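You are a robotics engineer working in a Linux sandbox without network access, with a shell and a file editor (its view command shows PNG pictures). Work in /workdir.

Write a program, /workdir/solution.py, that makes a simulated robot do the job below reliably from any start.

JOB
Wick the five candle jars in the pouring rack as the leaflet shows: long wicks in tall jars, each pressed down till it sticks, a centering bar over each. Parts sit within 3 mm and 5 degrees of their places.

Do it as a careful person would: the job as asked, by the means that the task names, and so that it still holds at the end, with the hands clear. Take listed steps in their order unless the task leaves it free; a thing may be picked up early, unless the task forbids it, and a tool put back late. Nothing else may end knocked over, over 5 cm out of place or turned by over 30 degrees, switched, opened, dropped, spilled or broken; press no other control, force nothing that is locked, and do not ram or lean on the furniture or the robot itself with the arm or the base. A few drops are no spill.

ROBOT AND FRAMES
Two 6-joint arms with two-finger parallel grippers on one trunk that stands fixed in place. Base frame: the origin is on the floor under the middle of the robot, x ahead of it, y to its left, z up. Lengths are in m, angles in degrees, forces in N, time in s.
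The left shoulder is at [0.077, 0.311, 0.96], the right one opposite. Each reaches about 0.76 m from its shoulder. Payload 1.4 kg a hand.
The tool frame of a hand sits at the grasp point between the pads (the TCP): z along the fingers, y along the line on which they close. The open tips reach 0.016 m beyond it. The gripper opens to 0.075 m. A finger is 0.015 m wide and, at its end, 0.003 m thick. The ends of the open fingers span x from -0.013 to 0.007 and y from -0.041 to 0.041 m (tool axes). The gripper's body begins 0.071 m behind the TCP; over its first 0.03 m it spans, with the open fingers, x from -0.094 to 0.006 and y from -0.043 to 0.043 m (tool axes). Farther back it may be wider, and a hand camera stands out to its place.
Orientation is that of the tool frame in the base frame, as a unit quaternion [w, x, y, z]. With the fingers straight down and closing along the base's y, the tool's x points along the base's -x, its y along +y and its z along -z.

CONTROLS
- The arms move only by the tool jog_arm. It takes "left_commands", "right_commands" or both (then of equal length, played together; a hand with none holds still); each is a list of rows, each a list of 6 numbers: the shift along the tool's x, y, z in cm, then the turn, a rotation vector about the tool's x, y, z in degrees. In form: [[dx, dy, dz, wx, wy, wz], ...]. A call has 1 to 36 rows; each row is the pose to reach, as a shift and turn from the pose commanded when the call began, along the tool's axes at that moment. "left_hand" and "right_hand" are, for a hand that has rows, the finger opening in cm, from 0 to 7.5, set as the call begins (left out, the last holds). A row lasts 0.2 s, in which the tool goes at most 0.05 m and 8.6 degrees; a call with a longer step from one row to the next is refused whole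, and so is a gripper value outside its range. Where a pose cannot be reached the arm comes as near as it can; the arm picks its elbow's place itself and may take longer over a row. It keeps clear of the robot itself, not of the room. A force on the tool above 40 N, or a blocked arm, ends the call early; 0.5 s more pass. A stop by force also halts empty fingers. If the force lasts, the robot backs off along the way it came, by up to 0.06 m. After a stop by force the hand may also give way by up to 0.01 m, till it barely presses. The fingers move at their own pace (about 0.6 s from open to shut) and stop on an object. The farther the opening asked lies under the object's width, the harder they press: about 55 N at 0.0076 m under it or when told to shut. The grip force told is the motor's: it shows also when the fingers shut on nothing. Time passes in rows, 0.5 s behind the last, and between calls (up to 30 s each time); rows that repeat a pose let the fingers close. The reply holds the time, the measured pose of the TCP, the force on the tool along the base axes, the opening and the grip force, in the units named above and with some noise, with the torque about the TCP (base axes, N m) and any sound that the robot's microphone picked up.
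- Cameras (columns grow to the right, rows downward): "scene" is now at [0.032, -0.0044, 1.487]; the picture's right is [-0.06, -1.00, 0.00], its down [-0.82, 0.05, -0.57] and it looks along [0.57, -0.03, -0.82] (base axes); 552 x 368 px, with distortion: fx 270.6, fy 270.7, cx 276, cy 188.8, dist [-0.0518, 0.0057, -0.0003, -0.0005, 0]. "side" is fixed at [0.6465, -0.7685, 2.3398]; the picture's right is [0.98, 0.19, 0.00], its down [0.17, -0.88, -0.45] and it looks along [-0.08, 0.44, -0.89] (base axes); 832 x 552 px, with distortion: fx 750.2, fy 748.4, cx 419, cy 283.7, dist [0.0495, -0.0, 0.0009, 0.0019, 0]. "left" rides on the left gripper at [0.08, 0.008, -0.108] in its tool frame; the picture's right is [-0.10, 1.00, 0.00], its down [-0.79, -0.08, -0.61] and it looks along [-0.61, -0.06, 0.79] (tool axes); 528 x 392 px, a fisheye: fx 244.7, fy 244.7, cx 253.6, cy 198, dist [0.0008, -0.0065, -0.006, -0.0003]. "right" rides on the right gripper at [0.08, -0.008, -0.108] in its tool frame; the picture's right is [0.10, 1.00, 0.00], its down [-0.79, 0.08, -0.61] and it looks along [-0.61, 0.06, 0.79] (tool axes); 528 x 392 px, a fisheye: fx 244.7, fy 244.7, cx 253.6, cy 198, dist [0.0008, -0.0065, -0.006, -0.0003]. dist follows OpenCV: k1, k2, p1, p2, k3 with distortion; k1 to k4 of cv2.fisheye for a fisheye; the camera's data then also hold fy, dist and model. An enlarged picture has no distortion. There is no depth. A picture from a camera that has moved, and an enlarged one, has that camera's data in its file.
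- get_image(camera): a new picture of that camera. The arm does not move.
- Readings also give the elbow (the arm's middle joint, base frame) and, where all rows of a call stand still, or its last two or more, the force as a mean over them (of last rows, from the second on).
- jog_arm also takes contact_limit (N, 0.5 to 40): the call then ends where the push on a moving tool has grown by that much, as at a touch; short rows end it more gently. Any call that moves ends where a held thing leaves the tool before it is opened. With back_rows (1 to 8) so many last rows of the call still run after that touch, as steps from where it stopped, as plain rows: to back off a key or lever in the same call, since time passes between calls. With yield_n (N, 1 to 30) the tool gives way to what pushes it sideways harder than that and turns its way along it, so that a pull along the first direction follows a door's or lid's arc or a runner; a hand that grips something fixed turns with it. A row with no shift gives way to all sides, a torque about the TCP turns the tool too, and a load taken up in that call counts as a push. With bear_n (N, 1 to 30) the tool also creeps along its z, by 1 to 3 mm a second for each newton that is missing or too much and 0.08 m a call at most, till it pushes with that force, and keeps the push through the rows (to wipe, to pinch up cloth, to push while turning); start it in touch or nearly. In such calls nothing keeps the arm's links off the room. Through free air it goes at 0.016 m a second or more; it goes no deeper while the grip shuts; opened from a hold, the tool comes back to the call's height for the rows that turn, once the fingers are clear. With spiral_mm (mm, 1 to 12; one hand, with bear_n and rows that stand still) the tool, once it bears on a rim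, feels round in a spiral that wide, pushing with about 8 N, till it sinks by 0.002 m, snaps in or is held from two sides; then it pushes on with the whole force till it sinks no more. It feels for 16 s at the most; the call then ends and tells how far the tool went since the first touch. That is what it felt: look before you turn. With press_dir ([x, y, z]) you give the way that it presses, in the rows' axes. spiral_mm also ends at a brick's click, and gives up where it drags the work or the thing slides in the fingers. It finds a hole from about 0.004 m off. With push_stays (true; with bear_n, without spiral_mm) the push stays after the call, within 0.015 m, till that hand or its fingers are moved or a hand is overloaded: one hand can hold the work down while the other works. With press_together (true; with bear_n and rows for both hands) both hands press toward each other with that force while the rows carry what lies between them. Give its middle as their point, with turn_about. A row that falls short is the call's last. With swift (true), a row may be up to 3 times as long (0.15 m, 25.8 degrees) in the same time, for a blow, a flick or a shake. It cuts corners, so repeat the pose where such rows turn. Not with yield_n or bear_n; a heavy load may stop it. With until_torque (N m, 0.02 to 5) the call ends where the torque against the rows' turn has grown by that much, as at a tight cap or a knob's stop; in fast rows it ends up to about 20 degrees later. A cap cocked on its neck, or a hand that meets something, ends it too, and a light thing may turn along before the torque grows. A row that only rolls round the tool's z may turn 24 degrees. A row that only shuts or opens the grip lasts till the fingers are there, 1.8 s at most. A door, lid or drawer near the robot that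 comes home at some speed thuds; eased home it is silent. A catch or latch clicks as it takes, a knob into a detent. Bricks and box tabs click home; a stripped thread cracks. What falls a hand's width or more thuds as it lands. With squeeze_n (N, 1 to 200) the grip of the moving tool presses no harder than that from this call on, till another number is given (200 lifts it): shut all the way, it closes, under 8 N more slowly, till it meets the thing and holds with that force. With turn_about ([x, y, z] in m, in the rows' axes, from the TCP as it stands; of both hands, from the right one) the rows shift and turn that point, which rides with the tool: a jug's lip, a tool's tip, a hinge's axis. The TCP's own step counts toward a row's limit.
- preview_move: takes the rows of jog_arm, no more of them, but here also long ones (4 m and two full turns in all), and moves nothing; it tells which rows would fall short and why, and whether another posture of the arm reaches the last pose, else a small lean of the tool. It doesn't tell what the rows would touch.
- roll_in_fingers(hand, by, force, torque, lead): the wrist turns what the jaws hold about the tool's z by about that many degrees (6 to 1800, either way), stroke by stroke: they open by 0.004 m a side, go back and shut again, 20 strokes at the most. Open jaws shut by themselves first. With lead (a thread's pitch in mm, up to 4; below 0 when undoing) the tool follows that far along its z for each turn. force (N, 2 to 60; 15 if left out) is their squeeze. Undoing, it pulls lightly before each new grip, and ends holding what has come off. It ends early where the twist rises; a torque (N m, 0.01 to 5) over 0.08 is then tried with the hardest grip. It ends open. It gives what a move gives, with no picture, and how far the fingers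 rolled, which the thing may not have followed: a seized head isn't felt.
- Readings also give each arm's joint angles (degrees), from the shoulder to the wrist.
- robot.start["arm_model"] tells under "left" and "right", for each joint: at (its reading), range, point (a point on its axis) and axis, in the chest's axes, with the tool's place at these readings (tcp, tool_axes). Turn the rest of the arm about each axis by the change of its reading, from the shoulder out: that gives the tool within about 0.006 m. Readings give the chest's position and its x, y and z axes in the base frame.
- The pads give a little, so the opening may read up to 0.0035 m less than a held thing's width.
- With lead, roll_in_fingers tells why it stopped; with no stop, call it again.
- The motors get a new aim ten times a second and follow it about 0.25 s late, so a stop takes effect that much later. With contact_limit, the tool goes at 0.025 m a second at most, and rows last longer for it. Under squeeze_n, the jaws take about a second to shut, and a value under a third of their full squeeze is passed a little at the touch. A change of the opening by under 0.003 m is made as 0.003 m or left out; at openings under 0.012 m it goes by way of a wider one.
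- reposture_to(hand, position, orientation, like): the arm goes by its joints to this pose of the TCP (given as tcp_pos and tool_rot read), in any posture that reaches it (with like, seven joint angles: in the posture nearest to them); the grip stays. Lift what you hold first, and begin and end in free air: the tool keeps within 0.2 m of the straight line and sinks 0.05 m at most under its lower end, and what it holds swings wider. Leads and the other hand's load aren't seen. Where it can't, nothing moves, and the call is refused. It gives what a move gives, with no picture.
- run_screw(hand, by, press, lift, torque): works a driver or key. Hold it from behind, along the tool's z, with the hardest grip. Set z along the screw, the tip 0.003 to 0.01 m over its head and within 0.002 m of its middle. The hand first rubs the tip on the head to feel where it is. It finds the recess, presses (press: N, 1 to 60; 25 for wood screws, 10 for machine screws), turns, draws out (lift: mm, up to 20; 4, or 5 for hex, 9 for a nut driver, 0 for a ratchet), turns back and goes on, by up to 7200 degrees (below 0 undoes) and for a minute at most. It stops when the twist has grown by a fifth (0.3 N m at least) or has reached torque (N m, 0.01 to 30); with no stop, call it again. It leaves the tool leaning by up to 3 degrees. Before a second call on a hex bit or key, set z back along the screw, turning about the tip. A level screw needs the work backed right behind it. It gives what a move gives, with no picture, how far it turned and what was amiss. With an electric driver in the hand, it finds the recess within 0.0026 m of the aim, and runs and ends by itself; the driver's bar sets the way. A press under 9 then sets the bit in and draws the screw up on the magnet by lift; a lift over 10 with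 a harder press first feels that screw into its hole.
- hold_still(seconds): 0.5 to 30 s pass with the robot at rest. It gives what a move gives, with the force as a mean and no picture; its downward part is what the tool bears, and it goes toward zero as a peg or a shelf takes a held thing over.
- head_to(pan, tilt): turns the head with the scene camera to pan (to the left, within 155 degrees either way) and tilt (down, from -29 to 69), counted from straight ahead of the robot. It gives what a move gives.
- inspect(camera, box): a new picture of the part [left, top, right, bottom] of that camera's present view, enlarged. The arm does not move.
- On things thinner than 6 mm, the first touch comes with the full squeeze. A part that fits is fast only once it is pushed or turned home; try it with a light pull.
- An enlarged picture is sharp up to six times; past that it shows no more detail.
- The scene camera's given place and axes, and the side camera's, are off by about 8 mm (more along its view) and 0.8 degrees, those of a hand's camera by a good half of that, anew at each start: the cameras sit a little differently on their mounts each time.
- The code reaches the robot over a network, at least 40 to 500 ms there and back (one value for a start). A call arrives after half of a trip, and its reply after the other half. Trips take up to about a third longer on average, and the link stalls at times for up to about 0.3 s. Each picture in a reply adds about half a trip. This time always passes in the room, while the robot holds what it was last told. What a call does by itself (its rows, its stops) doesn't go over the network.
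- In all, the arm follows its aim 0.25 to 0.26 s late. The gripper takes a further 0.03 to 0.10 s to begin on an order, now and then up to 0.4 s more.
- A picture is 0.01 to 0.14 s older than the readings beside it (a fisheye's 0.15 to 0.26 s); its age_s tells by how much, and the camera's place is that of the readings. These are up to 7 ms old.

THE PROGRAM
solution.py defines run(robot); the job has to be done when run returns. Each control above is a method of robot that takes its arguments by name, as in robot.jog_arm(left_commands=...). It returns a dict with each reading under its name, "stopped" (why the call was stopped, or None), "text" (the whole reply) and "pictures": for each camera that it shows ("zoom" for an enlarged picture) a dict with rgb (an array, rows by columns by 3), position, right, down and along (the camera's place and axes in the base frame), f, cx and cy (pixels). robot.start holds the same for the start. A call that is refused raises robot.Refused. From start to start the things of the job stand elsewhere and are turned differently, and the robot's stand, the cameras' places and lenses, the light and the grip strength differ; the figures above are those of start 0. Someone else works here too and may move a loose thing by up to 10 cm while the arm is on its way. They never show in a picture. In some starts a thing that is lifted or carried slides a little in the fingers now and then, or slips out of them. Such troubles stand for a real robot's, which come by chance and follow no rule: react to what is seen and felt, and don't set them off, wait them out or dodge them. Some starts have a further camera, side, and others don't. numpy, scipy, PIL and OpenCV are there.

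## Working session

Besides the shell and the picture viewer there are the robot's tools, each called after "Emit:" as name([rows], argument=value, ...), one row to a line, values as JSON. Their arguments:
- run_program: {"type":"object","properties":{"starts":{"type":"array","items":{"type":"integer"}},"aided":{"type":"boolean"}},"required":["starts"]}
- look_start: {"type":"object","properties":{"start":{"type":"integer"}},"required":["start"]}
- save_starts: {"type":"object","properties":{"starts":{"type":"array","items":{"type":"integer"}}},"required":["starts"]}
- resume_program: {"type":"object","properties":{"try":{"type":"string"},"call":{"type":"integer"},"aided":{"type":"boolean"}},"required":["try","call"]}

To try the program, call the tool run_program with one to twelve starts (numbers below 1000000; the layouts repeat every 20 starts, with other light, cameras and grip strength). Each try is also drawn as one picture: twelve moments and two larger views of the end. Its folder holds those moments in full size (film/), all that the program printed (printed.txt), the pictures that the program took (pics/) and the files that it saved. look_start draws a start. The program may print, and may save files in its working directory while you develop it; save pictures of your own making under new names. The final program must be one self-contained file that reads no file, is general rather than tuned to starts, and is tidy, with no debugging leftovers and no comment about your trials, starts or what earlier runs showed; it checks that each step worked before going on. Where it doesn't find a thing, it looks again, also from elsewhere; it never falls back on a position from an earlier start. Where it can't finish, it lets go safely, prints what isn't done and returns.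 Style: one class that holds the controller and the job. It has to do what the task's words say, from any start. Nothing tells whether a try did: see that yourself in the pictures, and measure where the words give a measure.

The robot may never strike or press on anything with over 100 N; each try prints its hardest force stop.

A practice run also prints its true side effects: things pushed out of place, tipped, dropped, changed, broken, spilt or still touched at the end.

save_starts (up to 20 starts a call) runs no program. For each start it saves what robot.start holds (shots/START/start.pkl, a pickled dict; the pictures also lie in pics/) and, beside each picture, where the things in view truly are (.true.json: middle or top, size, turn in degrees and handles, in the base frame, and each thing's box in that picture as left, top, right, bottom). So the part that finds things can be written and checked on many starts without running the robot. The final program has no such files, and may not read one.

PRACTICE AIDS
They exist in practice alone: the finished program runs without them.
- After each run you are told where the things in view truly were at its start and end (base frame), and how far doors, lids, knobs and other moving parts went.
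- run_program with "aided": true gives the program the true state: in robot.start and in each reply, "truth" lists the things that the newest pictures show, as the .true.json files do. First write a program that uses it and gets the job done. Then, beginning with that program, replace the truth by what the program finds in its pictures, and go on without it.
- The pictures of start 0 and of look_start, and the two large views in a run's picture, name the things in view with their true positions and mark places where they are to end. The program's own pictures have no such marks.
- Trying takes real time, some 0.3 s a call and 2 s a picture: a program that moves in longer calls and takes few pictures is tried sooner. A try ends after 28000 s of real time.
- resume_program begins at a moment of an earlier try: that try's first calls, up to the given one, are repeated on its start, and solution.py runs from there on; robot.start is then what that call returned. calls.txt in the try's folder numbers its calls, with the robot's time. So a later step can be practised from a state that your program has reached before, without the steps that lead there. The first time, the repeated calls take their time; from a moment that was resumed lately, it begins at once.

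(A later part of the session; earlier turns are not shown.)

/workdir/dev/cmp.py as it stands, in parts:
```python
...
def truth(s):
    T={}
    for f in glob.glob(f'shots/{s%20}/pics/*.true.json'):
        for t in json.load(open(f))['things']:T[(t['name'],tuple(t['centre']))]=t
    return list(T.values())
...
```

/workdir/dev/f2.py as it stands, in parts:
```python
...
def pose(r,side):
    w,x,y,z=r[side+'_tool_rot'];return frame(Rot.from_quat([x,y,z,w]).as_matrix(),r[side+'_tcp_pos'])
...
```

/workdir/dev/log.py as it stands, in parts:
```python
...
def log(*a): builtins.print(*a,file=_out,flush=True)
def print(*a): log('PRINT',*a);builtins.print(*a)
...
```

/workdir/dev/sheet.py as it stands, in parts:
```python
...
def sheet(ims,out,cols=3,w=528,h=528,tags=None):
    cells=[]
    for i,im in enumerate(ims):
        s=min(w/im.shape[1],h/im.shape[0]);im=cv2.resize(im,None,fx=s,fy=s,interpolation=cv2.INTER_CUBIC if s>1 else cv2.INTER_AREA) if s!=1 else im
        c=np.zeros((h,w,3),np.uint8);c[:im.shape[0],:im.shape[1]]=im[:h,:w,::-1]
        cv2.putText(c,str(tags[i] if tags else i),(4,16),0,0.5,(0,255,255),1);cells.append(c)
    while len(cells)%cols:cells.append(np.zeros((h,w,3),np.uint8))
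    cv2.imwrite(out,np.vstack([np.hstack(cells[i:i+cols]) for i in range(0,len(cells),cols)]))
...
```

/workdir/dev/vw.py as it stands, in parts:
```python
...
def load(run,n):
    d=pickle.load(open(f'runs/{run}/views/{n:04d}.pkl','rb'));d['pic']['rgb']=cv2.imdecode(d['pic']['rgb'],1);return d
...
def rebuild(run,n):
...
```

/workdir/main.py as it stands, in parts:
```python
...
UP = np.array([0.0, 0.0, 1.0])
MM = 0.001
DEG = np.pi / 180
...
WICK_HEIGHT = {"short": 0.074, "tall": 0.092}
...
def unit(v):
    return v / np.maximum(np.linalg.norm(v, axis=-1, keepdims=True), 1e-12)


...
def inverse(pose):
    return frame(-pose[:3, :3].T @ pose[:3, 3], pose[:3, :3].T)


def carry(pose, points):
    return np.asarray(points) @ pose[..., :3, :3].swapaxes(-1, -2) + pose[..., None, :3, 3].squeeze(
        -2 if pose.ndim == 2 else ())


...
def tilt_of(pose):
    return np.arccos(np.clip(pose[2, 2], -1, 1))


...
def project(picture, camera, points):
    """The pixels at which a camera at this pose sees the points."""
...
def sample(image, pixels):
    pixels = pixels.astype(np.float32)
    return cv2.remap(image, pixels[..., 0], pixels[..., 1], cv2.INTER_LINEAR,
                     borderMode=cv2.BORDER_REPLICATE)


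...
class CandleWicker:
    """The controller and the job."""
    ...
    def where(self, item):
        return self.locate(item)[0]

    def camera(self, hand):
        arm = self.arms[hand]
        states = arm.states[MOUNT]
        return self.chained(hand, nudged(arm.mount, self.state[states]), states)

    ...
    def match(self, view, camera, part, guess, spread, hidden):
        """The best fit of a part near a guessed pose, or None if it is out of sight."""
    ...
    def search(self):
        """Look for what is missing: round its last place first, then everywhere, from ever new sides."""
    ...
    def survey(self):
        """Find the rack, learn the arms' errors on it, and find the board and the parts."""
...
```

```bash
cd /workdir && sed -n 1100,1282p runs/014_start11/out.txt | grep -v "^      err" | cut -c1-150 | awk '{ if ($1=="jog") {sub(/jog right /,""); print} else print }' | sed -n 18,125p
```

```text
    n2  t747 at (452.5 -127.0 830.2) lag (0.7 -1.1 5.7) (-0.1 -0.6 -0.0) F (-0.6 -0.1 2.4) w 0.0022 
    n2  t748 at (452.6 -127.2 830.1) lag (0.8 -1.3 7.0) (-0.1 -0.7 -0.0) F (0.0 -0.3 2.4) w 0.0022 
    n2  t749 at (452.5 -127.0 830.0) lag (0.8 -1.1 8.4) (-0.1 -0.7 -0.0) F (-0.9 0.4 2.1) w 0.0022 
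    n2  t750 at (452.7 -127.2 829.8) lag (1.0 -1.4 9.7) (-0.1 -0.7 -0.0) F (-0.8 -0.3 2.1) w 0.0022 
    n2  t751 at (453.1 -127.6 829.9) lag (1.5 -1.9 11.2) (0.2 -0.7 -0.3) F (0.6 -0.3 1.9) w 0.0022 
    n2  t752 at (453.0 -127.4 829.7) lag (1.7 -1.7 11.0) (0.3 -0.8 -0.3) F (-1.1 -0.6 5.2) w 0.0022 
    n2  t753 at (453.0 -127.2 829.4) lag (1.9 -1.5 12.1) (0.4 -0.9 -0.4) F (0.7 -0.4 5.2) w 0.0022 
    n2  t754 at (453.0 -127.2 829.5) lag (2.2 -1.3 12.2) (0.5 -0.9 -0.5) F (0.4 -0.8 4.5) w 0.0022 
    n2  t755 at (452.7 -126.4 829.3) lag (2.2 -0.4 12.0) (0.6 -1.0 -0.4) F (-0.2 -0.8 4.5) w 0.0022 
    n2  t756 at (453.0 -127.6 829.1) lag (2.6 -1.1 12.7) (0.7 -0.9 -0.4) F (-5.3 -1.4 4.7) w 0.0022 
    n2  t756 at (452.9 -126.7 829.3) lag (2.7 -0.2 13.9) (0.8 -1.0 -0.3) F (-0.5 -1.1 3.8) w 0.0022 
    n2  t758 at (452.9 -126.7 829.3) lag (2.9 0.1 13.9) (0.9 -0.9 -0.3) F (-0.9 -0.7 4.0) w 0.0022 
    n2  t758 at (452.9 -126.7 829.3) lag (3.1 0.5 13.9) (1.0 -0.9 -0.2) F (0.3 -0.7 4.7) w 0.0022 
    n2  t760 at (452.9 -126.6 829.1) lag (3.2 1.0 14.7) (1.1 -1.0 -0.2) F (0.0 -0.9 5.8) w 0.0022 
    n2  t760 at (452.9 -126.6 829.1) lag (3.4 1.4 14.7) (1.1 -1.1 -0.2) F (-0.1 -1.2 5.4) w 0.0022 
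    n2  t762 at (452.9 -126.6 829.1) lag (3.6 1.8 14.7) (1.2 -1.1 -0.2) F (1.0 -0.4 5.8) w 0.0022 
    n2  t762 at (453.0 -126.7 829.1) lag (3.9 2.1 15.7) (1.3 -1.1 -0.2) F (0.4 -0.8 5.9) w 0.0022 
    n2  t764 at (453.1 -127.2 829.2) lag (4.2 1.9 15.8) (1.4 -1.3 -0.1) F (0.4 -0.3 5.8) w 0.0022 
    n2  t764 at (453.0 -127.2 829.2) lag (4.5 2.1 15.9) (1.5 -1.4 -0.1) F (-0.1 -0.5 6.0) w 0.0022 
    n2  t765 at (452.7 -126.8 829.0) lag (4.5 2.6 16.7) (1.6 -1.3 -0.1) F (-1.3 -0.5 4.4) w 0.0022 
    n2  t766 at (452.8 -126.8 828.9) lag (4.7 2.9 16.6) (1.7 -1.4 -0.1) F (-0.2 -0.6 5.9) w 0.0022 
    n2  t767 at (452.8 -126.7 828.9) lag (4.9 3.3 16.6) (1.7 -1.4 -0.1) F (-0.3 -1.5 6.0) w 0.0022 
  -> sink True risen -1.5
  SINK short wick rise -18.0 -0.0150 0.0040 0.0040 [1627s t767]
    n2  t768 at (452.8 -127.1 828.7) lag (5.0 3.3 20.4) (1.8 -1.6 -0.0) F (0.4 -0.9 7.1) w 0.0022 
    n2  t769 at (452.9 -127.0 828.3) lag (5.3 3.5 24.0) (1.8 -1.6 -0.0) F (-2.3 -1.0 7.8) w 0.0022 
    n2  t770 at (453.1 -127.1 827.6) lag (5.7 3.6 27.3) (2.3 -1.5 -0.2) F (-0.5 -1.9 11.2) w 0.0022 
    n2  t771 at (452.4 -125.7 826.4) lag (5.3 5.4 30.1) (2.9 -1.5 -0.0) F (-0.3 -0.8 11.3) w 0.0022 
       TEXT heard: snap
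    n2  t772 at (452.4 -125.7 826.2) lag (5.4 6.7 33.9) (3.4 -1.5 0.1) F (-0.3 -2.2 11.8) w 0.0022 
    n2  t773 at (452.3 -125.9 825.8) lag (5.4 8.0 37.5) (3.8 -1.4 0.2) F (-0.2 -1.4 13.7) w 0.0022 
  -> sink False risen -4.6
  BEAR_DOWN short wick rise -42.0  [1661s t773]
    n6  t775 at (450.4 -129.3 829.4) lag (4.8 7.2 0.7) (2.9 -1.2 0.2) F (-0.3 1.2 -2.1) w 0.0022 
    n5  t777 at (450.4 -129.5 828.5) lag (11.3 12.7 11.7) (3.8 -2.9 0.1) F (0.9 1.2 1.4) w 0.0022 
    n5  t778 at (450.1 -129.9 827.3) lag (18.7 18.9 23.6) (5.5 -4.6 -0.1) F (0.9 1.4 5.0) w 0.0022 
    n5  t780 at (450.0 -130.3 826.1) lag (26.8 25.2 34.9) (7.5 -6.4 -0.0) F (1.0 0.6 9.5) w 0.0022 
    n5  t781 at (449.6 -130.5 825.1) lag (35.1 31.8 45.8) (9.5 -8.2 -0.2) F (0.4 0.8 13.6) w 0.0022 
    n5  t783 at (449.1 -130.7 824.1) lag (43.5 38.6 56.2) (11.6 -10.0 -0.4) F (0.9 2.7 17.3) w 0.0022 
    n5  t784 at (447.5 -131.5 822.2) lag (51.4 44.9 64.9) (13.5 -11.6 -0.7) F (1.3 2.2 20.0) w 0.0022 
    n5  t786 at (446.6 -132.9 815.4) lag (60.1 50.9 68.1) (14.7 -13.3 -1.0) F (2.3 2.5 20.2) w 0.0019 
    n5  t788 at (446.4 -134.8 804.8) lag (69.9 56.3 66.8) (15.9 -14.8 -1.5) F (2.3 3.0 21.1) w 0.002 
    n14  t791 at (448.3 -135.0 824.8) lag (2.9 1.5 -4.1) (0.4 -0.2 -0.3) F (1.9 0.9 -2.3) w 0.0019 
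  STICKS short wick rise 0.0 0 [1760s t791]
    n2  t792 at (446.6 -134.9 827.6) lag (-0.6 0.2 -4.5) (-0.1 0.4 -0.4) F (1.6 1.0 -0.9) w 0.0019 
    n2  t793 at (446.6 -135.8 829.4) lag (-1.3 -1.3 -4.1) (-0.2 0.5 -0.4) F (-0.3 0.0 -0.4) w 0.0019 
    n2  t794 at (446.6 -135.9 829.7) lag (-2.0 -2.0 -5.2) (-0.4 0.6 -0.5) F (-0.1 0.8 -2.0) w 0.0019 
    n2  t795 at (446.4 -135.7 830.7) lag (-2.9 -2.4 -5.6) (-0.6 0.5 -0.1) F (1.5 0.9 -1.1) w 0.0019 
    n2  t796 at (447.1 -134.7 833.8) lag (-2.8 -2.1 -3.8) (-0.4 0.5 -0.1) F (2.8 0.8 -1.3) w 0.0019 
    n2  t797 at (446.9 -134.6 833.6) lag (-3.7 -2.6 -5.4) (-0.6 0.7 -0.1) F (0.6 0.6 -1.5) w 0.0019 
    n2  t798 at (448.7 -133.5 835.7) lag (-2.6 -2.1 -4.6) (-0.5 0.6 -0.1) F (3.6 0.2 -1.6) w 0.0019 
    view 131 left f1250 grain 0.012 call 506
      short jar: True q0.28/s11/v0.79 q0.29/s6/v0.90 q0.64/s7/v0.87 d (1.4 -3.3 20.5) (2.5 2.3 -0.0) now (453.7 -132.7 778.3) t3.6 y96.1
      short wick: None - d (0.0 0.0 0.0) (0.0 0.0 0.0) now (448.2 -136.7 769.2) t0.9 y-114.1
    view 132 right f1176 grain 0.019 call 507
      short jar: True q0.92/s24/v0.80 q0.90/s5/v0.81 q0.90/s1/v0.81 d (-4.1 1.2 2.3) (-0.0 -1.6 -0.1) now (449.6 -131.5 780.6) t2.6 y96.1
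      short wick: None - d (0.0 0.0 0.0) (0.0 0.0 0.0) now (450.1 -137.3 768.7) t1.0 y-114.0
  SINK short wick rise 4.9 -0.0150 0.0040 0.0040 [1781s t798]
    n4  t803 at (441.6 -139.2 828.9) lag (-2.0 -1.4 -2.8) (-0.2 0.3 -0.2) F (0.9 0.4 -1.4) w 0.0019 
    n3  t804 at (447.0 -135.8 832.2) lag (-1.1 -3.4 0.8) (-0.5 -0.2 -0.2) F (-1.2 -1.0 -1.1) w 0.0019 
    n2  t805 at (448.1 -131.9 830.6) lag (-1.5 -3.2 -0.8) (-0.6 0.0 -0.1) F (-1.0 -0.6 -0.8) w 0.0019 
    n2  t806 at (449.9 -129.6 828.1) lag (-0.8 -2.8 0.8) (-0.6 -0.2 -0.1) F (-2.0 -0.1 -0.5) w 0.0019 
    n2  t807 at (450.1 -128.6 824.4) lag (-0.7 -2.4 1.2) (-0.6 -0.0 -0.1) F (-0.9 -0.4 -0.1) w 0.0019 
    n2  t808 at (450.8 -128.1 821.2) lag (0.0 -1.9 2.0) (-0.7 -0.0 -0.1) F (-0.6 0.6 -1.4) w 0.0019 
    n2  t809 at (452.3 -128.5 820.1) lag (1.7 -2.2 4.9) (-0.4 -0.5 -0.3) F (1.5 -0.9 3.4) w 0.0019 
    n2  t810 at (452.5 -128.7 819.4) lag (3.1 -2.1 8.3) (0.1 -0.6 -0.6) F (1.3 -2.0 4.1) w 0.0019 
    n2  t811 at (452.1 -128.9 819.0) lag (4.1 -1.9 11.9) (0.3 -0.8 -0.5) F (0.5 -2.3 3.7) w 0.0019 
    n2  t812 at (452.1 -129.2 818.3) lag (5.3 -1.8 14.9) (0.7 -0.9 -0.8) F (1.4 -0.8 5.9) w 0.0019 
    n2  t813 at (451.9 -129.4 817.8) lag (6.2 -1.6 17.4) (1.1 -1.2 -0.9) F (0.0 -2.6 6.3) w 0.0019 
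    n2  t814 at (451.7 -129.6 817.6) lag (7.2 -1.4 19.7) (1.3 -1.8 -0.7) F (0.1 -3.3 6.4) w 0.0019 
    n2  t815 at (451.7 -129.7 817.3) lag (8.4 -1.2 21.6) (1.6 -2.0 -0.7) F (-1.6 -2.8 6.2) w 0.0019 
    n2  t816 at (451.7 -129.7 817.1) lag (9.7 -0.9 23.4) (1.8 -2.3 -0.8) F (-0.2 -3.2 8.0) w 0.0019 
    n2  t817 at (451.6 -129.7 816.8) lag (10.9 -0.7 24.9) (2.0 -2.4 -0.8) F (-0.9 -2.3 6.6) w 0.0019 
    n2  t818 at (451.5 -129.8 816.6) lag (12.0 -0.5 26.2) (1.9 -2.5 -0.8) F (-0.2 -3.4 7.7) w 0.0019 
    n2  t819 at (451.5 -129.9 816.3) lag (13.2 -0.6 27.3) (2.1 -2.5 -0.7) F (0.2 -2.7 9.2) w 0.0019 
    n2  t820 at (451.3 -130.1 816.1) lag (13.1 -0.6 28.1) (2.2 -2.8 -0.7) F (0.8 -2.8 8.6) w 0.0019 
    n2  t821 at (451.3 -130.0 815.9) lag (13.1 -0.4 28.9) (2.2 -2.8 -0.7) F (0.8 -3.7 10.9) w 0.0019 
  -> sink True risen -14.4
  REGISTER short jar 0 [1863s t821]
  -> sticks True risen -14.5
  RELEASE right [1863s t821]
    n3  t822 at (449.3 -131.0 817.8) lag (10.2 -0.0 3.3) (1.3 -2.0 -0.5) F (3.9 -0.5 0.0) w 0.0019 
    n1 {'right_hand': 1.72} t823 at (444.5 -132.1 817.4) lag (5.5 -1.1 2.7) (0.7 -1.1 -0.3) F (2.7 0.5 0.0) w 0.0169 
  BACK_OFF right [1874s t823]
    n5  t824 at (431.1 -133.3 860.6) lag (-0.9 -0.4 -2.4) (0.4 0.2 -0.1) F (3.7 -1.1 -1.7) w 0.0169 
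    view 133 left f1217 grain 0.011 call 530
      short jar: True q0.73/s4/v0.80 q0.75/s1/v0.80 d (0.2 0.7 0.1) (-0.1 -0.0 0.0) now (452.5 -129.3 757.9) t0.4 y96.1
      short wick: True q0.81/s3/v0.24 d (0.1 1.0 -0.5) (-1.6 0.1 -0.0) now (453.1 -130.0 748.8) t0.9 y-114.3
    view 134 right f1334 grain 0.018 call 531
      short jar: True q0.92/s7/v0.83 d (0.1 0.5 -0.0) (0.1 0.1 0.0) now (452.6 -128.9 757.9) t0.5 y96.1
      short wick: True q0.86/s8/v0.48 d (-0.2 -0.0 -0.4) (0.5 1.6 -0.0) now (453.1 -129.7 748.3) t0.9 y-114.3
  SITS short wick 0 False [15.5   0.49]
FAILURE ('wick', 0) RuntimeError("the short wick doesn't sit well") insert:1958 < fill:1989 < work:2082
PRINT the short wick doesn't sit well
CHECKPOINT 531 call 531
```

```bash
cd /workdir && ls runs | tr '\n' ' '; echo; cat dev/t13.py dev/cmp.py; sed -n 1,39p dev/t1.py; du -sh runs; df -h . | tail -1
```

```text
002_start0 003_start0 004_start0 005_start1 005_start14 005_start9 006_start11 007_start11 007_start13 008_start11 008_start13 009_start11 009_start13 010_start0 010_start11 010_start13 011_start0 011_start11 012_start0 012_start10 012_start16 012_start17 012_start4 012_start7 013_start12 014_start0 014_start11 
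# stage-1 recall on saved tile views
from vw import *
import glob,cmp
effort=int(sys.argv[1])
for run in sys.argv[2:]:
    T=cmp.truth(int(run.split('start')[1]));seen={i:[] for i,t in enumerate(T) if 'rack' not in t['name']};false=[];t0=time.time()
    for f in sorted(glob.glob(f'runs/{run}/views/*.pkl')):
        n=int(f[-8:-4])
        if n<20 or load(run,n)['note'] is None:continue
        w,v,d=rebuild(run,n);w.parts=[w.rack,w.board];w.claim_edges(v,w.parts)
        best={}
        for k in KINDS:
            for mdl in w.models[k]:
                for fit in w.guesses(v,mdl,d['note'],effort):
                    c=carry(fit.pose,UP*mdl.height/2);i=min(seen,key=lambda i:np.linalg.norm(c-T[i]['centre']));t=T[i];q=merit(v,fit)
                    if k in t['name'] and np.linalg.norm(c-t['centre'])<.025:best[i]=max(best.get(i,0),q)
                    elif q>.4:false.append(f"{n}:{mdl.name}/t{tilt_of(fit.pose)/DEG:.0f}/{q:.2f}/d{np.linalg.norm(c-t['centre'])*1000:.0f}")
        for i in best:seen[i].append(best[i])
    print('==',run,f'{time.time()-t0:.0f}s')
    print(' | '.join(f"{T[i]['name'][0]}{T[i]['name'].split()[-1][0]}{'T%d'%T[i]['tilt'] if T[i]['tilt'] else ''} "+' '.join(f'{q*100:.0f}' for q in seen[i]) for i in sorted(seen,key=lambda i:T[i]['name'][::-1])))
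    print('false',' '.join(false))
import sys,pickle,json,glob;sys.path[:0]=['dev','.']
from main import *
np.set_printoptions(precision=1,suppress=True,linewidth=200)
def truth(s):
    T={}
    for f in glob.glob(f'shots/{s%20}/pics/*.true.json'):
        for t in json.load(open(f))['things']:T[(t['name'],tuple(t['centre']))]=t
    return list(T.values())
if __name__=='__main__':
  for run in sys.argv[1:]:
    s=int(run.split('start')[1]);d,_,n=pickle.load(open(f'runs/{run}/ck/survey.pkl','rb'));w=CandleWicker.__new__(CandleWicker);w.__dict__.update(d)
    T=truth(s);used=set();print('==',run,len(w.parts));errs=[]
    for p in w.parts:
        P=w.where(p);c=carry(P,UP*p.height/2)
        if p.kind=='board':
            wk=[t['centre'] for t in T if 'wick' in t['name']];print('  board',(c[:2]-[wk[0][0]+.083,np.mean([x[1] for x in wk])-.04])*1000,round(yaw_of(P)/DEG,1));continue
        i=np.argmin([np.linalg.norm(c-t['centre']) for t in T]);t=T[i];e=(c-t['centre'])*1000
        ok=p.kind in t['name'] and (p.size is None or (p.size=='short')==('short' in t['name'])) and np.linalg.norm(e)<20 and i not in used
        if ok:used.add(i);errs.append(e)
        if not ok or abs(tilt_of(P)/DEG-t['tilt'])>2 or getattr(p,'belief',1)<.7 or np.linalg.norm(e-errs[0])>5:print('  ','ok ' if ok else 'BAD',p.name,c*1000,'err',e,'tilt',round(tilt_of(P)/DEG),t['tilt'],t['name'],round(getattr(p,'belief',0),2))
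    if errs:print('   mean err',np.mean(errs,0),'sd',np.std(errs,0))
    for i,t in enumerate(T):
        if i not in used:print('   MISSED',t['name'],t['centre'],t['tilt'])
import sys,pickle,time;sys.path[:0]=['dev','.']
import main as m;from main import *;from sheet import sheet
np.set_printoptions(precision=2,suppress=True,linewidth=200)
def overlay(view,fits,k=1.5):
    im=cv2.resize(view.picture['rgb'],None,fx=k,fy=k,interpolation=cv2.INTER_CUBIC)
    for f in fits:
        if f is None: continue
        for x,s in zip(project(view.picture,f.camera,f.points),f.support):
            cv2.circle(im,tuple(int(a) for a in np.round(((x+.5)*k-.5)*8)),8,(0,255,0) if s>.4 else (255,0,0),-1,cv2.LINE_AA,3)
    return im
def part_of(t):
    n=t['name'];kind=n.split()[-1];size={'short':'short','tall':'tall','long':'tall'}.get(n.split()[0]);p=new_part(kind,size)
    return p,level_frame([*t['centre'][:2],round(t['foot_top_z'][0]/.011-.18)*.011+.002],t['yaw']*DEG)
def feed(w,l):
    w.reply=l['read']
    for h in HANDS:w.arms[h].opening=l['read'][h+'_width'];w.note_motion(h,w.reading(h))
    return w.new_view(l['h'],l['pic'])
if __name__=='__main__':
  ims=[]
  for run in('005_start1','005_start9','005_start14'):
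    st=pickle.load(open(f'runs/{run}/start.pkl','rb'));L=pickle.load(open(f'runs/{run}/log.pkl','rb'))
    w=CandleWicker(SimpleNamespace(start=st))
    a=w.arms['right'];q=np.array([[.3,.4,1.2,.9,1.2,-1.]]);print(backward(a,forward(a,q[0])[0][None]))
    for t in st['truth']:
        if t['tilt']==0:p,T=part_of(t);w.add_part(p,T,[MM,MM,.1*MM,.1*DEG,.1*DEG,.5*DEG])
    rack=[p for p in w.parts if p.kind=='rack'][0];out=[];t0=time.time()
    for l in L:
        v=feed(w,l)
        if l['tag']=='finger':
            f=w.fit_known(v,l['h'],SimpleNamespace(kind='fingers',edges=np.vstack(finger_edges(l['read'][l['h']+'_width']))));w.absorb(l['h'],l['h'],f)
            print(l['h'],round(f.quality,2),round(f.strain,1),w.state[w.arms[l['h']].states[MOUNT]]*np.repeat([1000,57.3],3))
            if run=='005_start1' and l['h']=='left':ims.append(overlay(v,[f]))
        if l['tag']=='calz':
            f=w.fit_known(v,rack);out.append(f'{f.quality:.2f}/{f.strain:.0f}')
            if f.quality>.5:w.absorb(l['h'],rack,f)
    print(' '.join(out),time.time()-t0)
    for h in HANDS:x=w.state[w.arms[h].states];print(x[:10]/DEG,x[10:13]/MM,x[13:16]/DEG,x[TIP]/MM,x[MOUNT]*np.repeat([1000,57.3],3))
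    pickle.dump((w.state,w.covariance,[p.pose for p in w.parts]),open(f'dev/{run}.pkl','wb'))
  sheet(ims,'v/a.png',3,600,600)
1.6G	runs
/dev/vda        252G  3.1G   79G   4% /
```

```bash
cd /workdir && export OMP_NUM_THREADS=1 && cat > dev/t16.py <<'EOF'
# colour of real wick rods against their sides, in survey views
from vw import *
import glob,cmp
for run in sys.argv[1:]:
    T=[t for t in cmp.truth(int(run.split('start')[1])) if 'wick' in t['name']]
    D,_,ncall=pickle.load(open(f'runs/{run}/ck/survey.pkl','rb'));W=CandleWicker.__new__(CandleWicker);W.__dict__.update(D)
    wk=[(p,W.where(p)) for p in W.parts if p.kind=='wick' and min(np.linalg.norm(carry(W.where(p),UP*p.height/2)-t['centre']) for t in T)<.02]
    rows=[]
    for n in range(20,75):
        try:d=load(run,n)
        except FileNotFoundError:break
        if d['note'] is None:continue
        w,v,d=rebuild(run,n);cam=w.camera(v.hand)[0]
        for p,P in wk:
            f=w.match(v,cam,p,P,np.diag([2*MM]*3+[DEG]*3)**2,None)
            if f is None or f.quality<.55 or f.share<.8:continue
            ax=carry(f.pose,UP*np.linspace(.015,.068,10)[:,None]);side=unit(np.cross(ax-cam[:3,3],f.pose[:3,2]))
            c,a,b=(sample(v.image,project(v.picture,cam,ax+k*.0035*side)[None])[0] for k in(0,-1,1))
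            rod=f.support[np.linalg.norm((carry(inverse(f.pose),f.points))[:,:2],axis=1)<.003].mean();tab=f.support[np.linalg.norm((carry(inverse(f.pose),f.points))[:,:2],axis=1)>.005].mean()
            rows.append([*np.median(c-np.maximum(a,b),axis=0),np.median(c[:,0]-c[:,2]),np.median(np.minimum(a[:,0]-a[:,2],b[:,0]-b[:,2])),np.median(c[:,2]),rod,tab])
    rows=np.array(rows);print(run,len(rows));print(np.percentile(rows,[0,50,100],axis=0))
EOF
python3 dev/t16.py 012_start0 012_start10 012_start16 012_start17 012_start4 012_start7 013_start12 014_start0 014_start11
```

```text
Traceback (most recent call last):
  File "/workdir/dev/t16.py", line 6, in <module>
    D,_,ncall=pickle.load(open(f'runs/{run}/ck/survey.pkl','rb'));W=CandleWicker.__new__(CandleWicker);W.__dict__.update(D)
                          ~~~~^^^^^^^^^^^^^^^^^^^^^^^^^^^^^^^^^^
FileNotFoundError: [Errno 2] No such file or directory: 'runs/012_start0/ck/survey.pkl'
```

```bash
cd /workdir && export OMP_NUM_THREADS=1 && ls runs/*/ck/survey.pkl; for r in runs/01[2-4]*; do echo $r $(ls $r/views | wc -l); done; python3 dev/t16.py $(ls runs/01[1-4]*/ck/survey.pkl | cut -d/ -f2)
```

```text
runs/014_start0/ck/survey.pkl
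runs/014_start11/ck/survey.pkl
runs/012_start0 100
runs/012_start10 12
runs/012_start16 101
runs/012_start17 90
runs/012_start4 92
runs/012_start7 94
runs/013_start12 0
runs/014_start0 271
runs/014_start11 521
014_start0 25
[[-0.4 -0.3 -0.3  0.1  0.2  4.6  0.4  0.6]
 [-0.1 -0.1 -0.1  0.2  0.3  4.9  0.7  0.8]
 [ 0.1  0.1  0.2  0.3  0.4  5.1  0.8  0.9]]
014_start11 19
[[-0.3 -0.3 -0.5  0.2 -0.   4.8  0.5  0.4]
 [-0.2 -0.2 -0.1  0.2  0.3  4.9  0.7  0.8]
 [-0.   0.   0.1  0.3  0.4  5.1  0.9  0.9]]
```

```bash
cd /workdir && export OMP_NUM_THREADS=1 && cat > dev/t17.py <<'EOF'
from vw import *
run='014_start11';ims=[]
for n in (277,289,303,395,412,384):
    w,v,d=rebuild(run,n);cam=w.camera(v.hand)[0]
    c=project(v.picture,cam,np.array([[.298,.048,.752]]))[0].astype(int);r=int(v.picture['f']*.095/np.linalg.norm(cam[:3,3]-[.3,.05,.75]))
    im=cv2.copyMakeBorder(v.picture['rgb'],400,400,400,400,0)[c[1]+400-r:c[1]+400+r,c[0]+400-r:c[0]+400+r]
    print(n,v.picture['f'],v.picture['rgb'].shape,r,v.grain)
    ims.append(cv2.resize(im,(600,600),interpolation=cv2.INTER_CUBIC))
sheet(ims,'v/a.png',3,600,600)
EOF
python3 dev/t17.py
```

```text
277 351.9 (528, 528, 3) 78 0.029432252049446106
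289 276.7 (528, 528, 3) 68 0.02594407880678773
303 281.9 (528, 528, 3) 68 0.01585381105542183
395 292.5 (528, 528, 3) 65 0.02367953071370721
412 348.2 (528, 528, 3) 68 0.026790802367031574
384 275.7 (528, 528, 3) 64 0.02731906482949853
```

View /workdir/v/a.png

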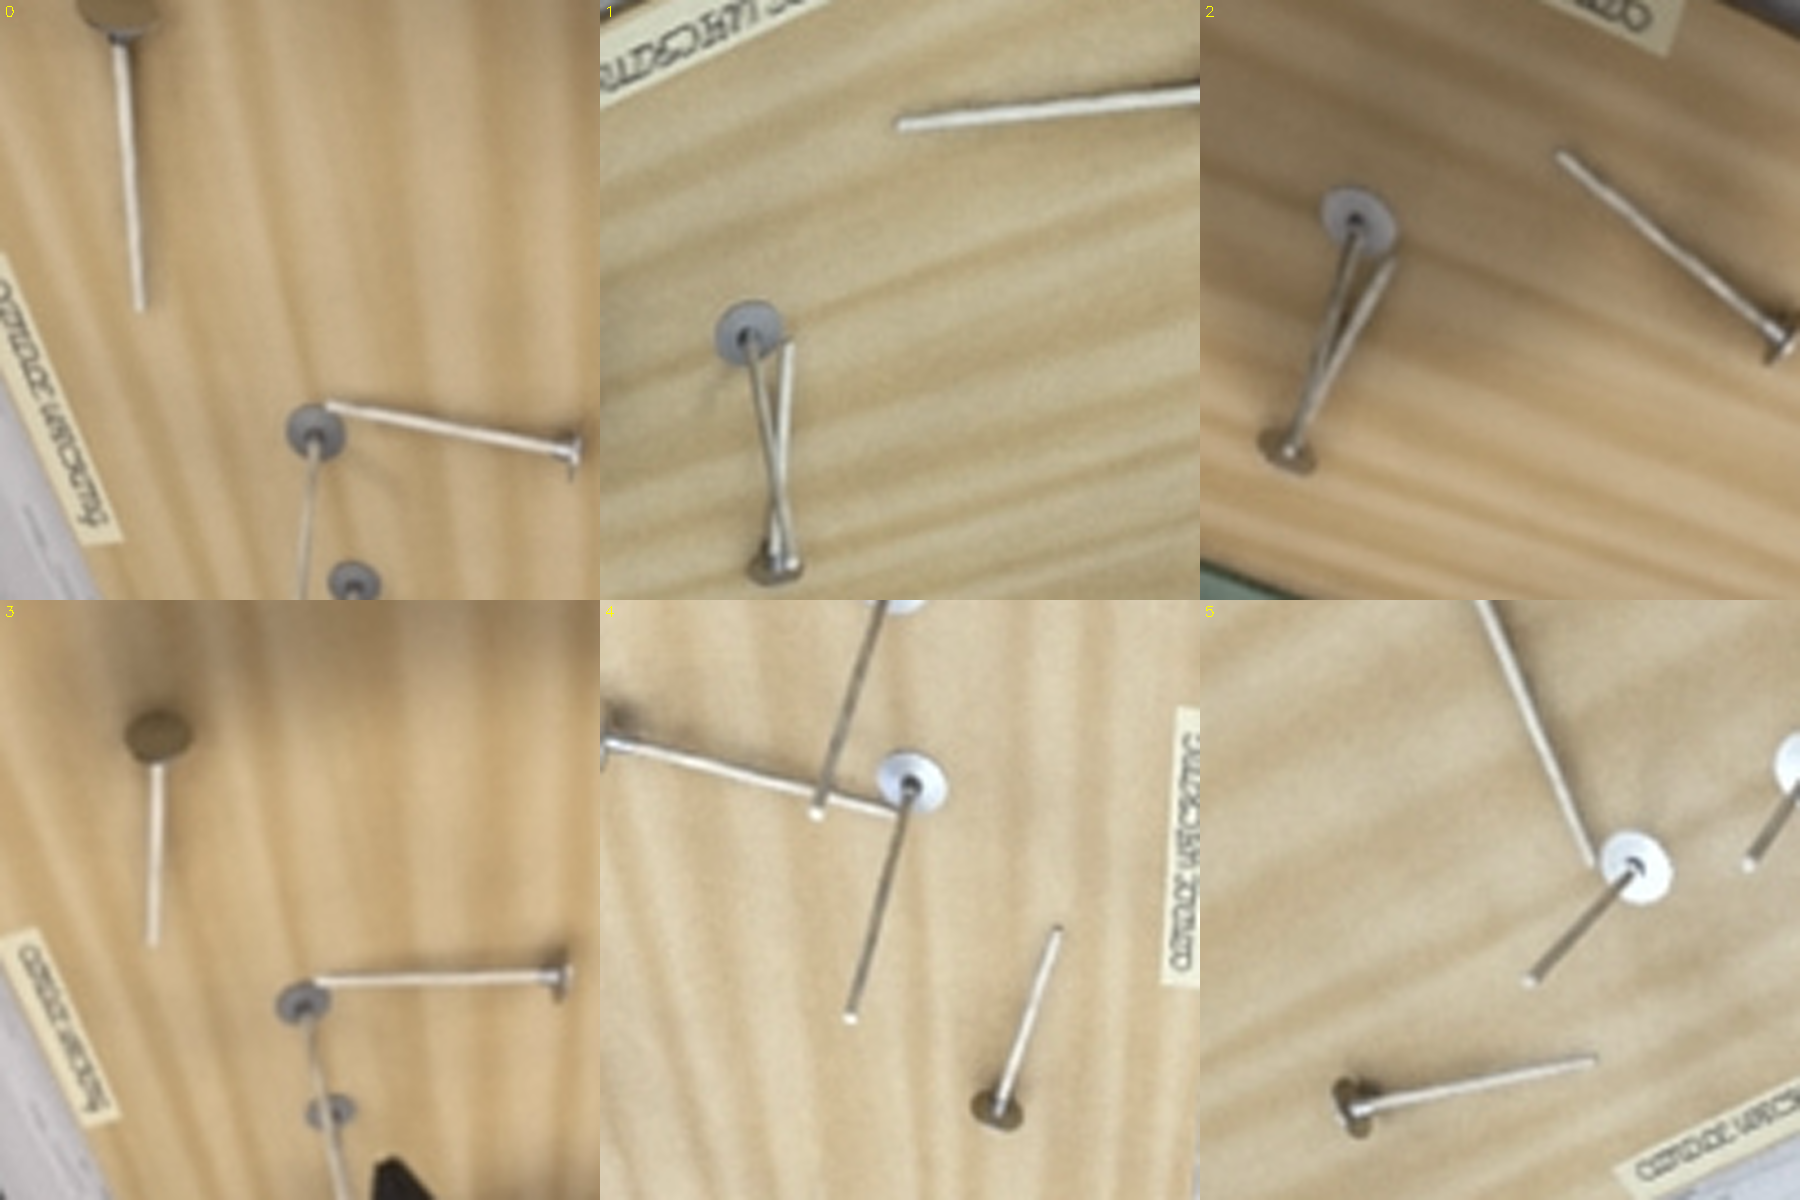

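```bash
cd /workdir && export OMP_NUM_THREADS=1 && cat > dev/t18.py <<'EOF'
# features of entered wicks
from vw import *
import glob,cmp,re
for run in sys.argv[1:]:
    T=[t for t in cmp.truth(int(run.split('start')[1])) if 'wick' in t['name']];n=0;out=[]
    for l in open(f'runs/{run}/out.txt'):
        if l.startswith('    view'):n=int(l.split()[1])
        if 'ENTER' in l and 'wick' in l:
            d=load(run,n);k,sz,f=d['fits'][-1];loc=carry(inverse(f.pose),f.points);r=np.linalg.norm(loc[:,:2],axis=1)
            c=carry(f.pose,UP*.04);dist=min(np.linalg.norm(c-t['centre']) for t in T)
            im=cv2.GaussianBlur(np.log(d['pic']['rgb'].astype(np.float32)+20),(0,0),.8)
            ax=carry(f.pose,UP*np.linspace(.015,.068,10)[:,None]);side=unit(np.cross(ax-f.camera[:3,3],f.pose[:3,2]))
            c0,a,b=(sample(im,project(d['pic'],f.camera,ax+k*.003*side)[None])[0] for k in(0,-1,1))
            tip=f.support[(loc[:,2]>WICK_HEIGHT[sz]-.0012)]
            out.append(f"{'real' if dist<.02 and tilt_of(f.pose)<.2 else 'OTHER'} v{n} {c[0]*1000:.0f},{c[1]*1000:.0f} t{tilt_of(f.pose)/DEG:.0f} b{l.split()[3]} rod{f.support[r<.003].mean():.2f} tab{f.support[r>.005].mean():.2f} tip{tip.mean():.2f} ridge{np.median(c0[:,2]-np.maximum(a,b)[:,2]):.2f} w{np.median(c0[:,0]-c0[:,2]):.2f}")
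    print(run);real=[o for o in out if o.startswith('real')]
    if real:print('  real min/max',[ (k,min(v),max(v)) for k in('b','rod','tab','tip','ridge','w') for v in [[float(re.search(' '+k+r'(-?[\d.]+)',o)[1]) for o in real]]],len(real))
    for o in out:
        if o.startswith('OTHER'):print('  ',o[6:])
EOF
python3 dev/t18.py 012_start0 012_start16 012_start17 012_start4 012_start7 014_start0 014_start11 2>&1 | cut -c1-200
```

```text
/workdir/dev/t18.py:15: RuntimeWarning: Mean of empty slice.
  out.append(f"{'real' if dist<.02 and tilt_of(f.pose)<.2 else 'OTHER'} v{n} {c[0]*1000:.0f},{c[1]*1000:.0f} t{tilt_of(f.pose)/DEG:.0f} b{l.split()[3]} rod{f.support[r<.003].mean():.2f} tab{f.support[
numpy/_core/_methods.py:144: RuntimeWarning: invalid value encountered in divide
  ret = ret.dtype.type(ret / rcount)
012_start0
  real min/max [('b', 0.68, 0.78), ('rod', 0.65, 0.77), ('tab', 0.74, 0.81), ('tip', 0.36, 0.92), ('ridge', -0.15, -0.01), ('w', 0.13, 0.22)] 5
   v35 309,-378 t97 b0.64 rod0.79 tab0.47 tipnan ridge-0.57 w0.36
012_start16
  real min/max [('b', 0.67, 0.78), ('rod', 0.61, 0.82), ('tab', 0.62, 0.87), ('tip', 0.07, 0.88), ('ridge', -0.23, -0.01), ('w', 0.13, 0.26)] 5
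012_start17
  real min/max [('b', 0.69, 0.8), ('rod', 0.69, 0.81), ('tab', 0.81, 0.94), ('tip', 0.46, 0.88), ('ridge', -0.33, 0.1), ('w', 0.14, 0.31)] 3
012_start4
  real min/max [('b', 0.74, 0.82), ('rod', 0.74, 0.83), ('tab', 0.75, 0.86), ('tip', 0.72, 0.85), ('ridge', -0.28, 0.04), ('w', 0.14, 0.22)] 3
012_start7
  real min/max [('b', 0.7, 0.73), ('rod', 0.64, 0.73), ('tab', 0.69, 0.82), ('tip', 0.8, 0.86), ('ridge', -0.15, -0.02), ('w', 0.16, 0.2)] 5
014_start0
  real min/max [('b', 0.69, 0.75), ('rod', 0.58, 0.73), ('tab', 0.75, 0.88), ('tip', 0.23, 0.94), ('ridge', -0.17, -0.04), ('w', 0.14, 0.22)] 5
   v70 335,-75 t10 b0.67 rod0.74 tabnan tip0.77 ridge0.17 w0.09
014_start11
  real min/max [('b', 0.66, 0.83), ('rod', 0.63, 0.87), ('tab', 0.77, 0.9), ('tip', 0.62, 0.92), ('ridge', -0.26, 0.07), ('w', 0.13, 0.19)] 6
   v236 567,-27 t83 b0.57 rod0.59 tab0.56 tipnan ridge-1.11 w0.09
   v245 165,311 t3 b0.54 rod0.72 tab0.43 tip0.40 ridge-0.07 w0.03
   v292 204,19 t98 b0.62 rod0.82 tab0.40 tipnan ridge-0.71 w0.27
   v325 162,-220 t10 b0.55 rod0.68 tab0.38 tipnan ridge-1.41 w-0.05
   v347 252,-359 t99 b0.72 rod0.81 tabnan tip0.67 ridge-0.70 w-0.00
   v362 152,393 t96 b0.55 rod0.60 tab0.43 tip0.42 ridge-1.24 w0.01
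   v363 166,365 t6 b0.59 rod0.74 tab0.37 tipnan ridge-0.52 w0.06
   v365 165,394 t6 b0.56 rod0.69 tab0.54 tipnan ridge-0.41 w0.06
   v391 161,-244 t4 b0.54 rod0.71 tab0.33 tipnan ridge-0.30 w0.17
   v392 160,-66 t92 b0.56 rod0.43 tab0.79 tip0.55 ridge-0.39 w-0.02
   v419 170,-185 t9 b0.64 rod0.70 tab0.52 tip0.63 ridge-1.50 w-0.02
   v421 177,65 t13 b0.53 rod0.73 tab0.28 tip0.59 ridge-1.16 w-0.03
   v438 155,-370 t3 b0.54 rod0.71 tab0.32 tipnan ridge-1.28 w-0.03
   v439 156,-384 t9 b0.53 rod0.70 tab0.26 tipnan ridge-1.20 w-0.03
   v442 158,-270 t16 b0.57 rod0.74 tab0.53 tipnan ridge-1.40 w-0.03
```

```bash
cd /workdir && sed -n 4335,4394p runs/014_start11/out.txt | grep -v "err (\|TEXT stops so far: 1, the hardest at 44 N$" | cut -c1-175
```

```text
    jog left n1 {'left_hand': 1.72} t2729 at (491.3 110.4 833.4) lag (2.6 -5.4 2.4) (-1.1 -0.7 -0.1) F (0.9 -0.4 0.5) w 0.0169 
  BACK_OFF left [6308s t2729]
    jog left n4  t2730 at (489.3 121.0 875.5) lag (0.0 -1.5 -3.4) (-0.1 0.7 0.1) F (2.0 -0.7 -1.1) w 0.017 
    view 482 right f1168 grain 0.022 call 1828
      tall jar: True q0.76/s6/v0.81 d (0.3 -0.7 0.1) (-0.1 0.1 -0.0) now (489.5 102.6 758.4) t0.2 y35.8
      tall wick: None q0.61/s17/v0.14 d (0.0 0.0 0.0) (0.0 0.0 0.0) now (488.7 85.4 745.0) t6.4 y126.0
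    view 483 left f1466 grain 0.019 call 1829
      tall jar: True q0.92/s4/v0.94 d (0.6 0.5 0.0) (0.1 -0.0 -0.0) now (490.0 103.1 758.4) t0.1 y35.7
      tall wick: True q0.43/s16/v0.51 q0.61/s15/v0.38 q0.42/s5/v0.52 d (2.9 -3.9 0.6) (10.6 -0.5 0.1) now (491.2 80.9 745.6) t4.1 y125.9
  SITS tall wick 3 False [28.64  4.09]
FAILURE ('wick', 3) RuntimeError("the tall wick doesn't sit well") insert:1958 < fill:1989 < work:2082
PRINT the tall wick doesn't sit well
CHECKPOINT 1829 call 1829
  BACK_OFF left [6316s t2730]
    jog left n4  t2735 at (488.7 132.2 920.3) lag (0.1 -0.9 -2.2) (-0.3 0.2 -0.0) F (5.1 -0.9 0.0) w 0.017 
CHECK_STATION 3 [6318s t2735]
  CONFIRM  1 [6318s t2735]
  TRAVEL left (436.1 37.4 940.3) head45 lean-30 side0 [6318s t2735]
    jog left n10  t2738 at (437.3 37.2 938.2) lag (0.7 -0.4 -2.2) (-0.4 0.3 0.2) F (2.2 -1.8 0.0) w 0.017 
    jog left n1 {'left_hand': 7.5} t2739 at (437.6 37.8 939.8) lag (0.8 0.3 -0.1) (0.1 -0.1 0.2) F (-0.5 1.6 0.0) w 0.075 
    view 484 left f767 grain 0.014 call 1833
  look_over left (490.0 103.1 758.4) 
      rack: True q0.71/s3/v0.20 q0.72/s0/v0.20 d (-0.2 -0.2 -0.0) (0.0 -0.0 -0.1) now (477.5 25.4 750.2) t0.1 y80.8
      tall jar: True q0.79/s3/v0.78 d (-0.1 -0.1 -0.2) (-0.0 -0.0 -0.0) now (489.9 102.9 758.3) t0.1 y35.6
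  -> confirm [ True  True]
  SITS tall jar 3 True [0.45 0.17]
  -> check_station True
FILL wick 3 [6323s t2739]
  PLAN left tall wick at (167.4 68.9 789.8) t12.7 y125.6 cost 0.2 width 3 tool (181.6 54.1 873.9) head-175 lean3 side-11  1s
  PICK  [6324s t2739]
    jog left n1 {'left_hand': 1.7000000000000002} t2744 at (439.2 38.2 939.7) lag (1.8 0.1 -0.5) (-0.0 -0.2 0.2) F (-4.4 3.3 -2.1) w 0.0172 
  TRAVEL left (182.4 45.7 918.1) head-175 lean3 side-11 [6327s t2744]
  PARK right [6327s t2744]
  TRAVEL right (290.0 -440.0 970.0) head-20 lean-0 side0 [6327s t2744]
    jog right n22  t2748 at (353.1 -190.1 981.7) lag (67.9 258.7 12.3) (17.5 -14.3 29.4) F (0.8 0.1 1.1) w 0.0749 STOPPED stopped in row 17 (right hand): the force on the tool
       TEXT stops so far: 1, the hardest at 44 N | stopped in row 17 (right hand): the force on the tool passed its limit at 44 N (the readings are from after the stop) (hand 
FAILURE ('wick', 3) RuntimeError('the right arm was stopped: stopped in row 17 (right hand): the force on the tool passed its limit at 44 N (the readings are from after the st
PRINT the right arm was stopped: stopped in row 17 (right hand): the force on the tool passed its limit at 44 N (the readings are from after the stop) (hand on the other arm);
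CHECKPOINT 1835 call 1835
  BACK_OFF left [6329s t2748]
FILL wick 3 [6329s t2748]
  PLAN left tall wick at (167.4 68.9 789.8) t12.7 y125.6 cost 0.3 width 3 tool (177.2 51.7 874.1) head51 lean7 side12  1s
  PICK  [6330s t2748]
  TRAVEL left (184.7 45.6 918.0) head51 lean7 side12 [6331s t2748]
  PARK right [6331s t2748]
  TRAVEL right (290.0 -440.0 970.0) head-20 lean-0 side0 [6331s t2748]
    jog right n13  t2752 at (288.2 -445.7 984.2) lag (-1.6 -5.5 14.8) (-4.2 -0.8 -0.3) F (-0.6 0.0 -0.6) w 0.0749 
    jog right n2  t2754 at (288.7 -445.8 983.7) lag (-1.1 -5.6 14.5) (-4.3 -0.9 -0.2) F (0.3 0.4 -0.2) w 0.0749 
    jog left n7  t2756 at (567.5 -147.9 1050.5) lag (53.8 -60.9 92.3) (-23.4 -19.7 10.1) F (-4.2 5.3 -1.5) w 0.0172 
    jog left n17  t2760 at (270.6 -122.4 856.5) lag (83.7 -168.9 -51.4) (-22.7 -19.9 10.0) F (0.1 -0.8 0.0) w 0.0172 
    jog left n2  t2760 at (268.2 -120.1 854.9) lag (81.2 -166.7 -53.1) (-22.4 -19.2 10.0) F (-1.1 0.5 -0.7) w 0.0172 
  CHECK_LENGTH left tall wick [6338s t2760]
```

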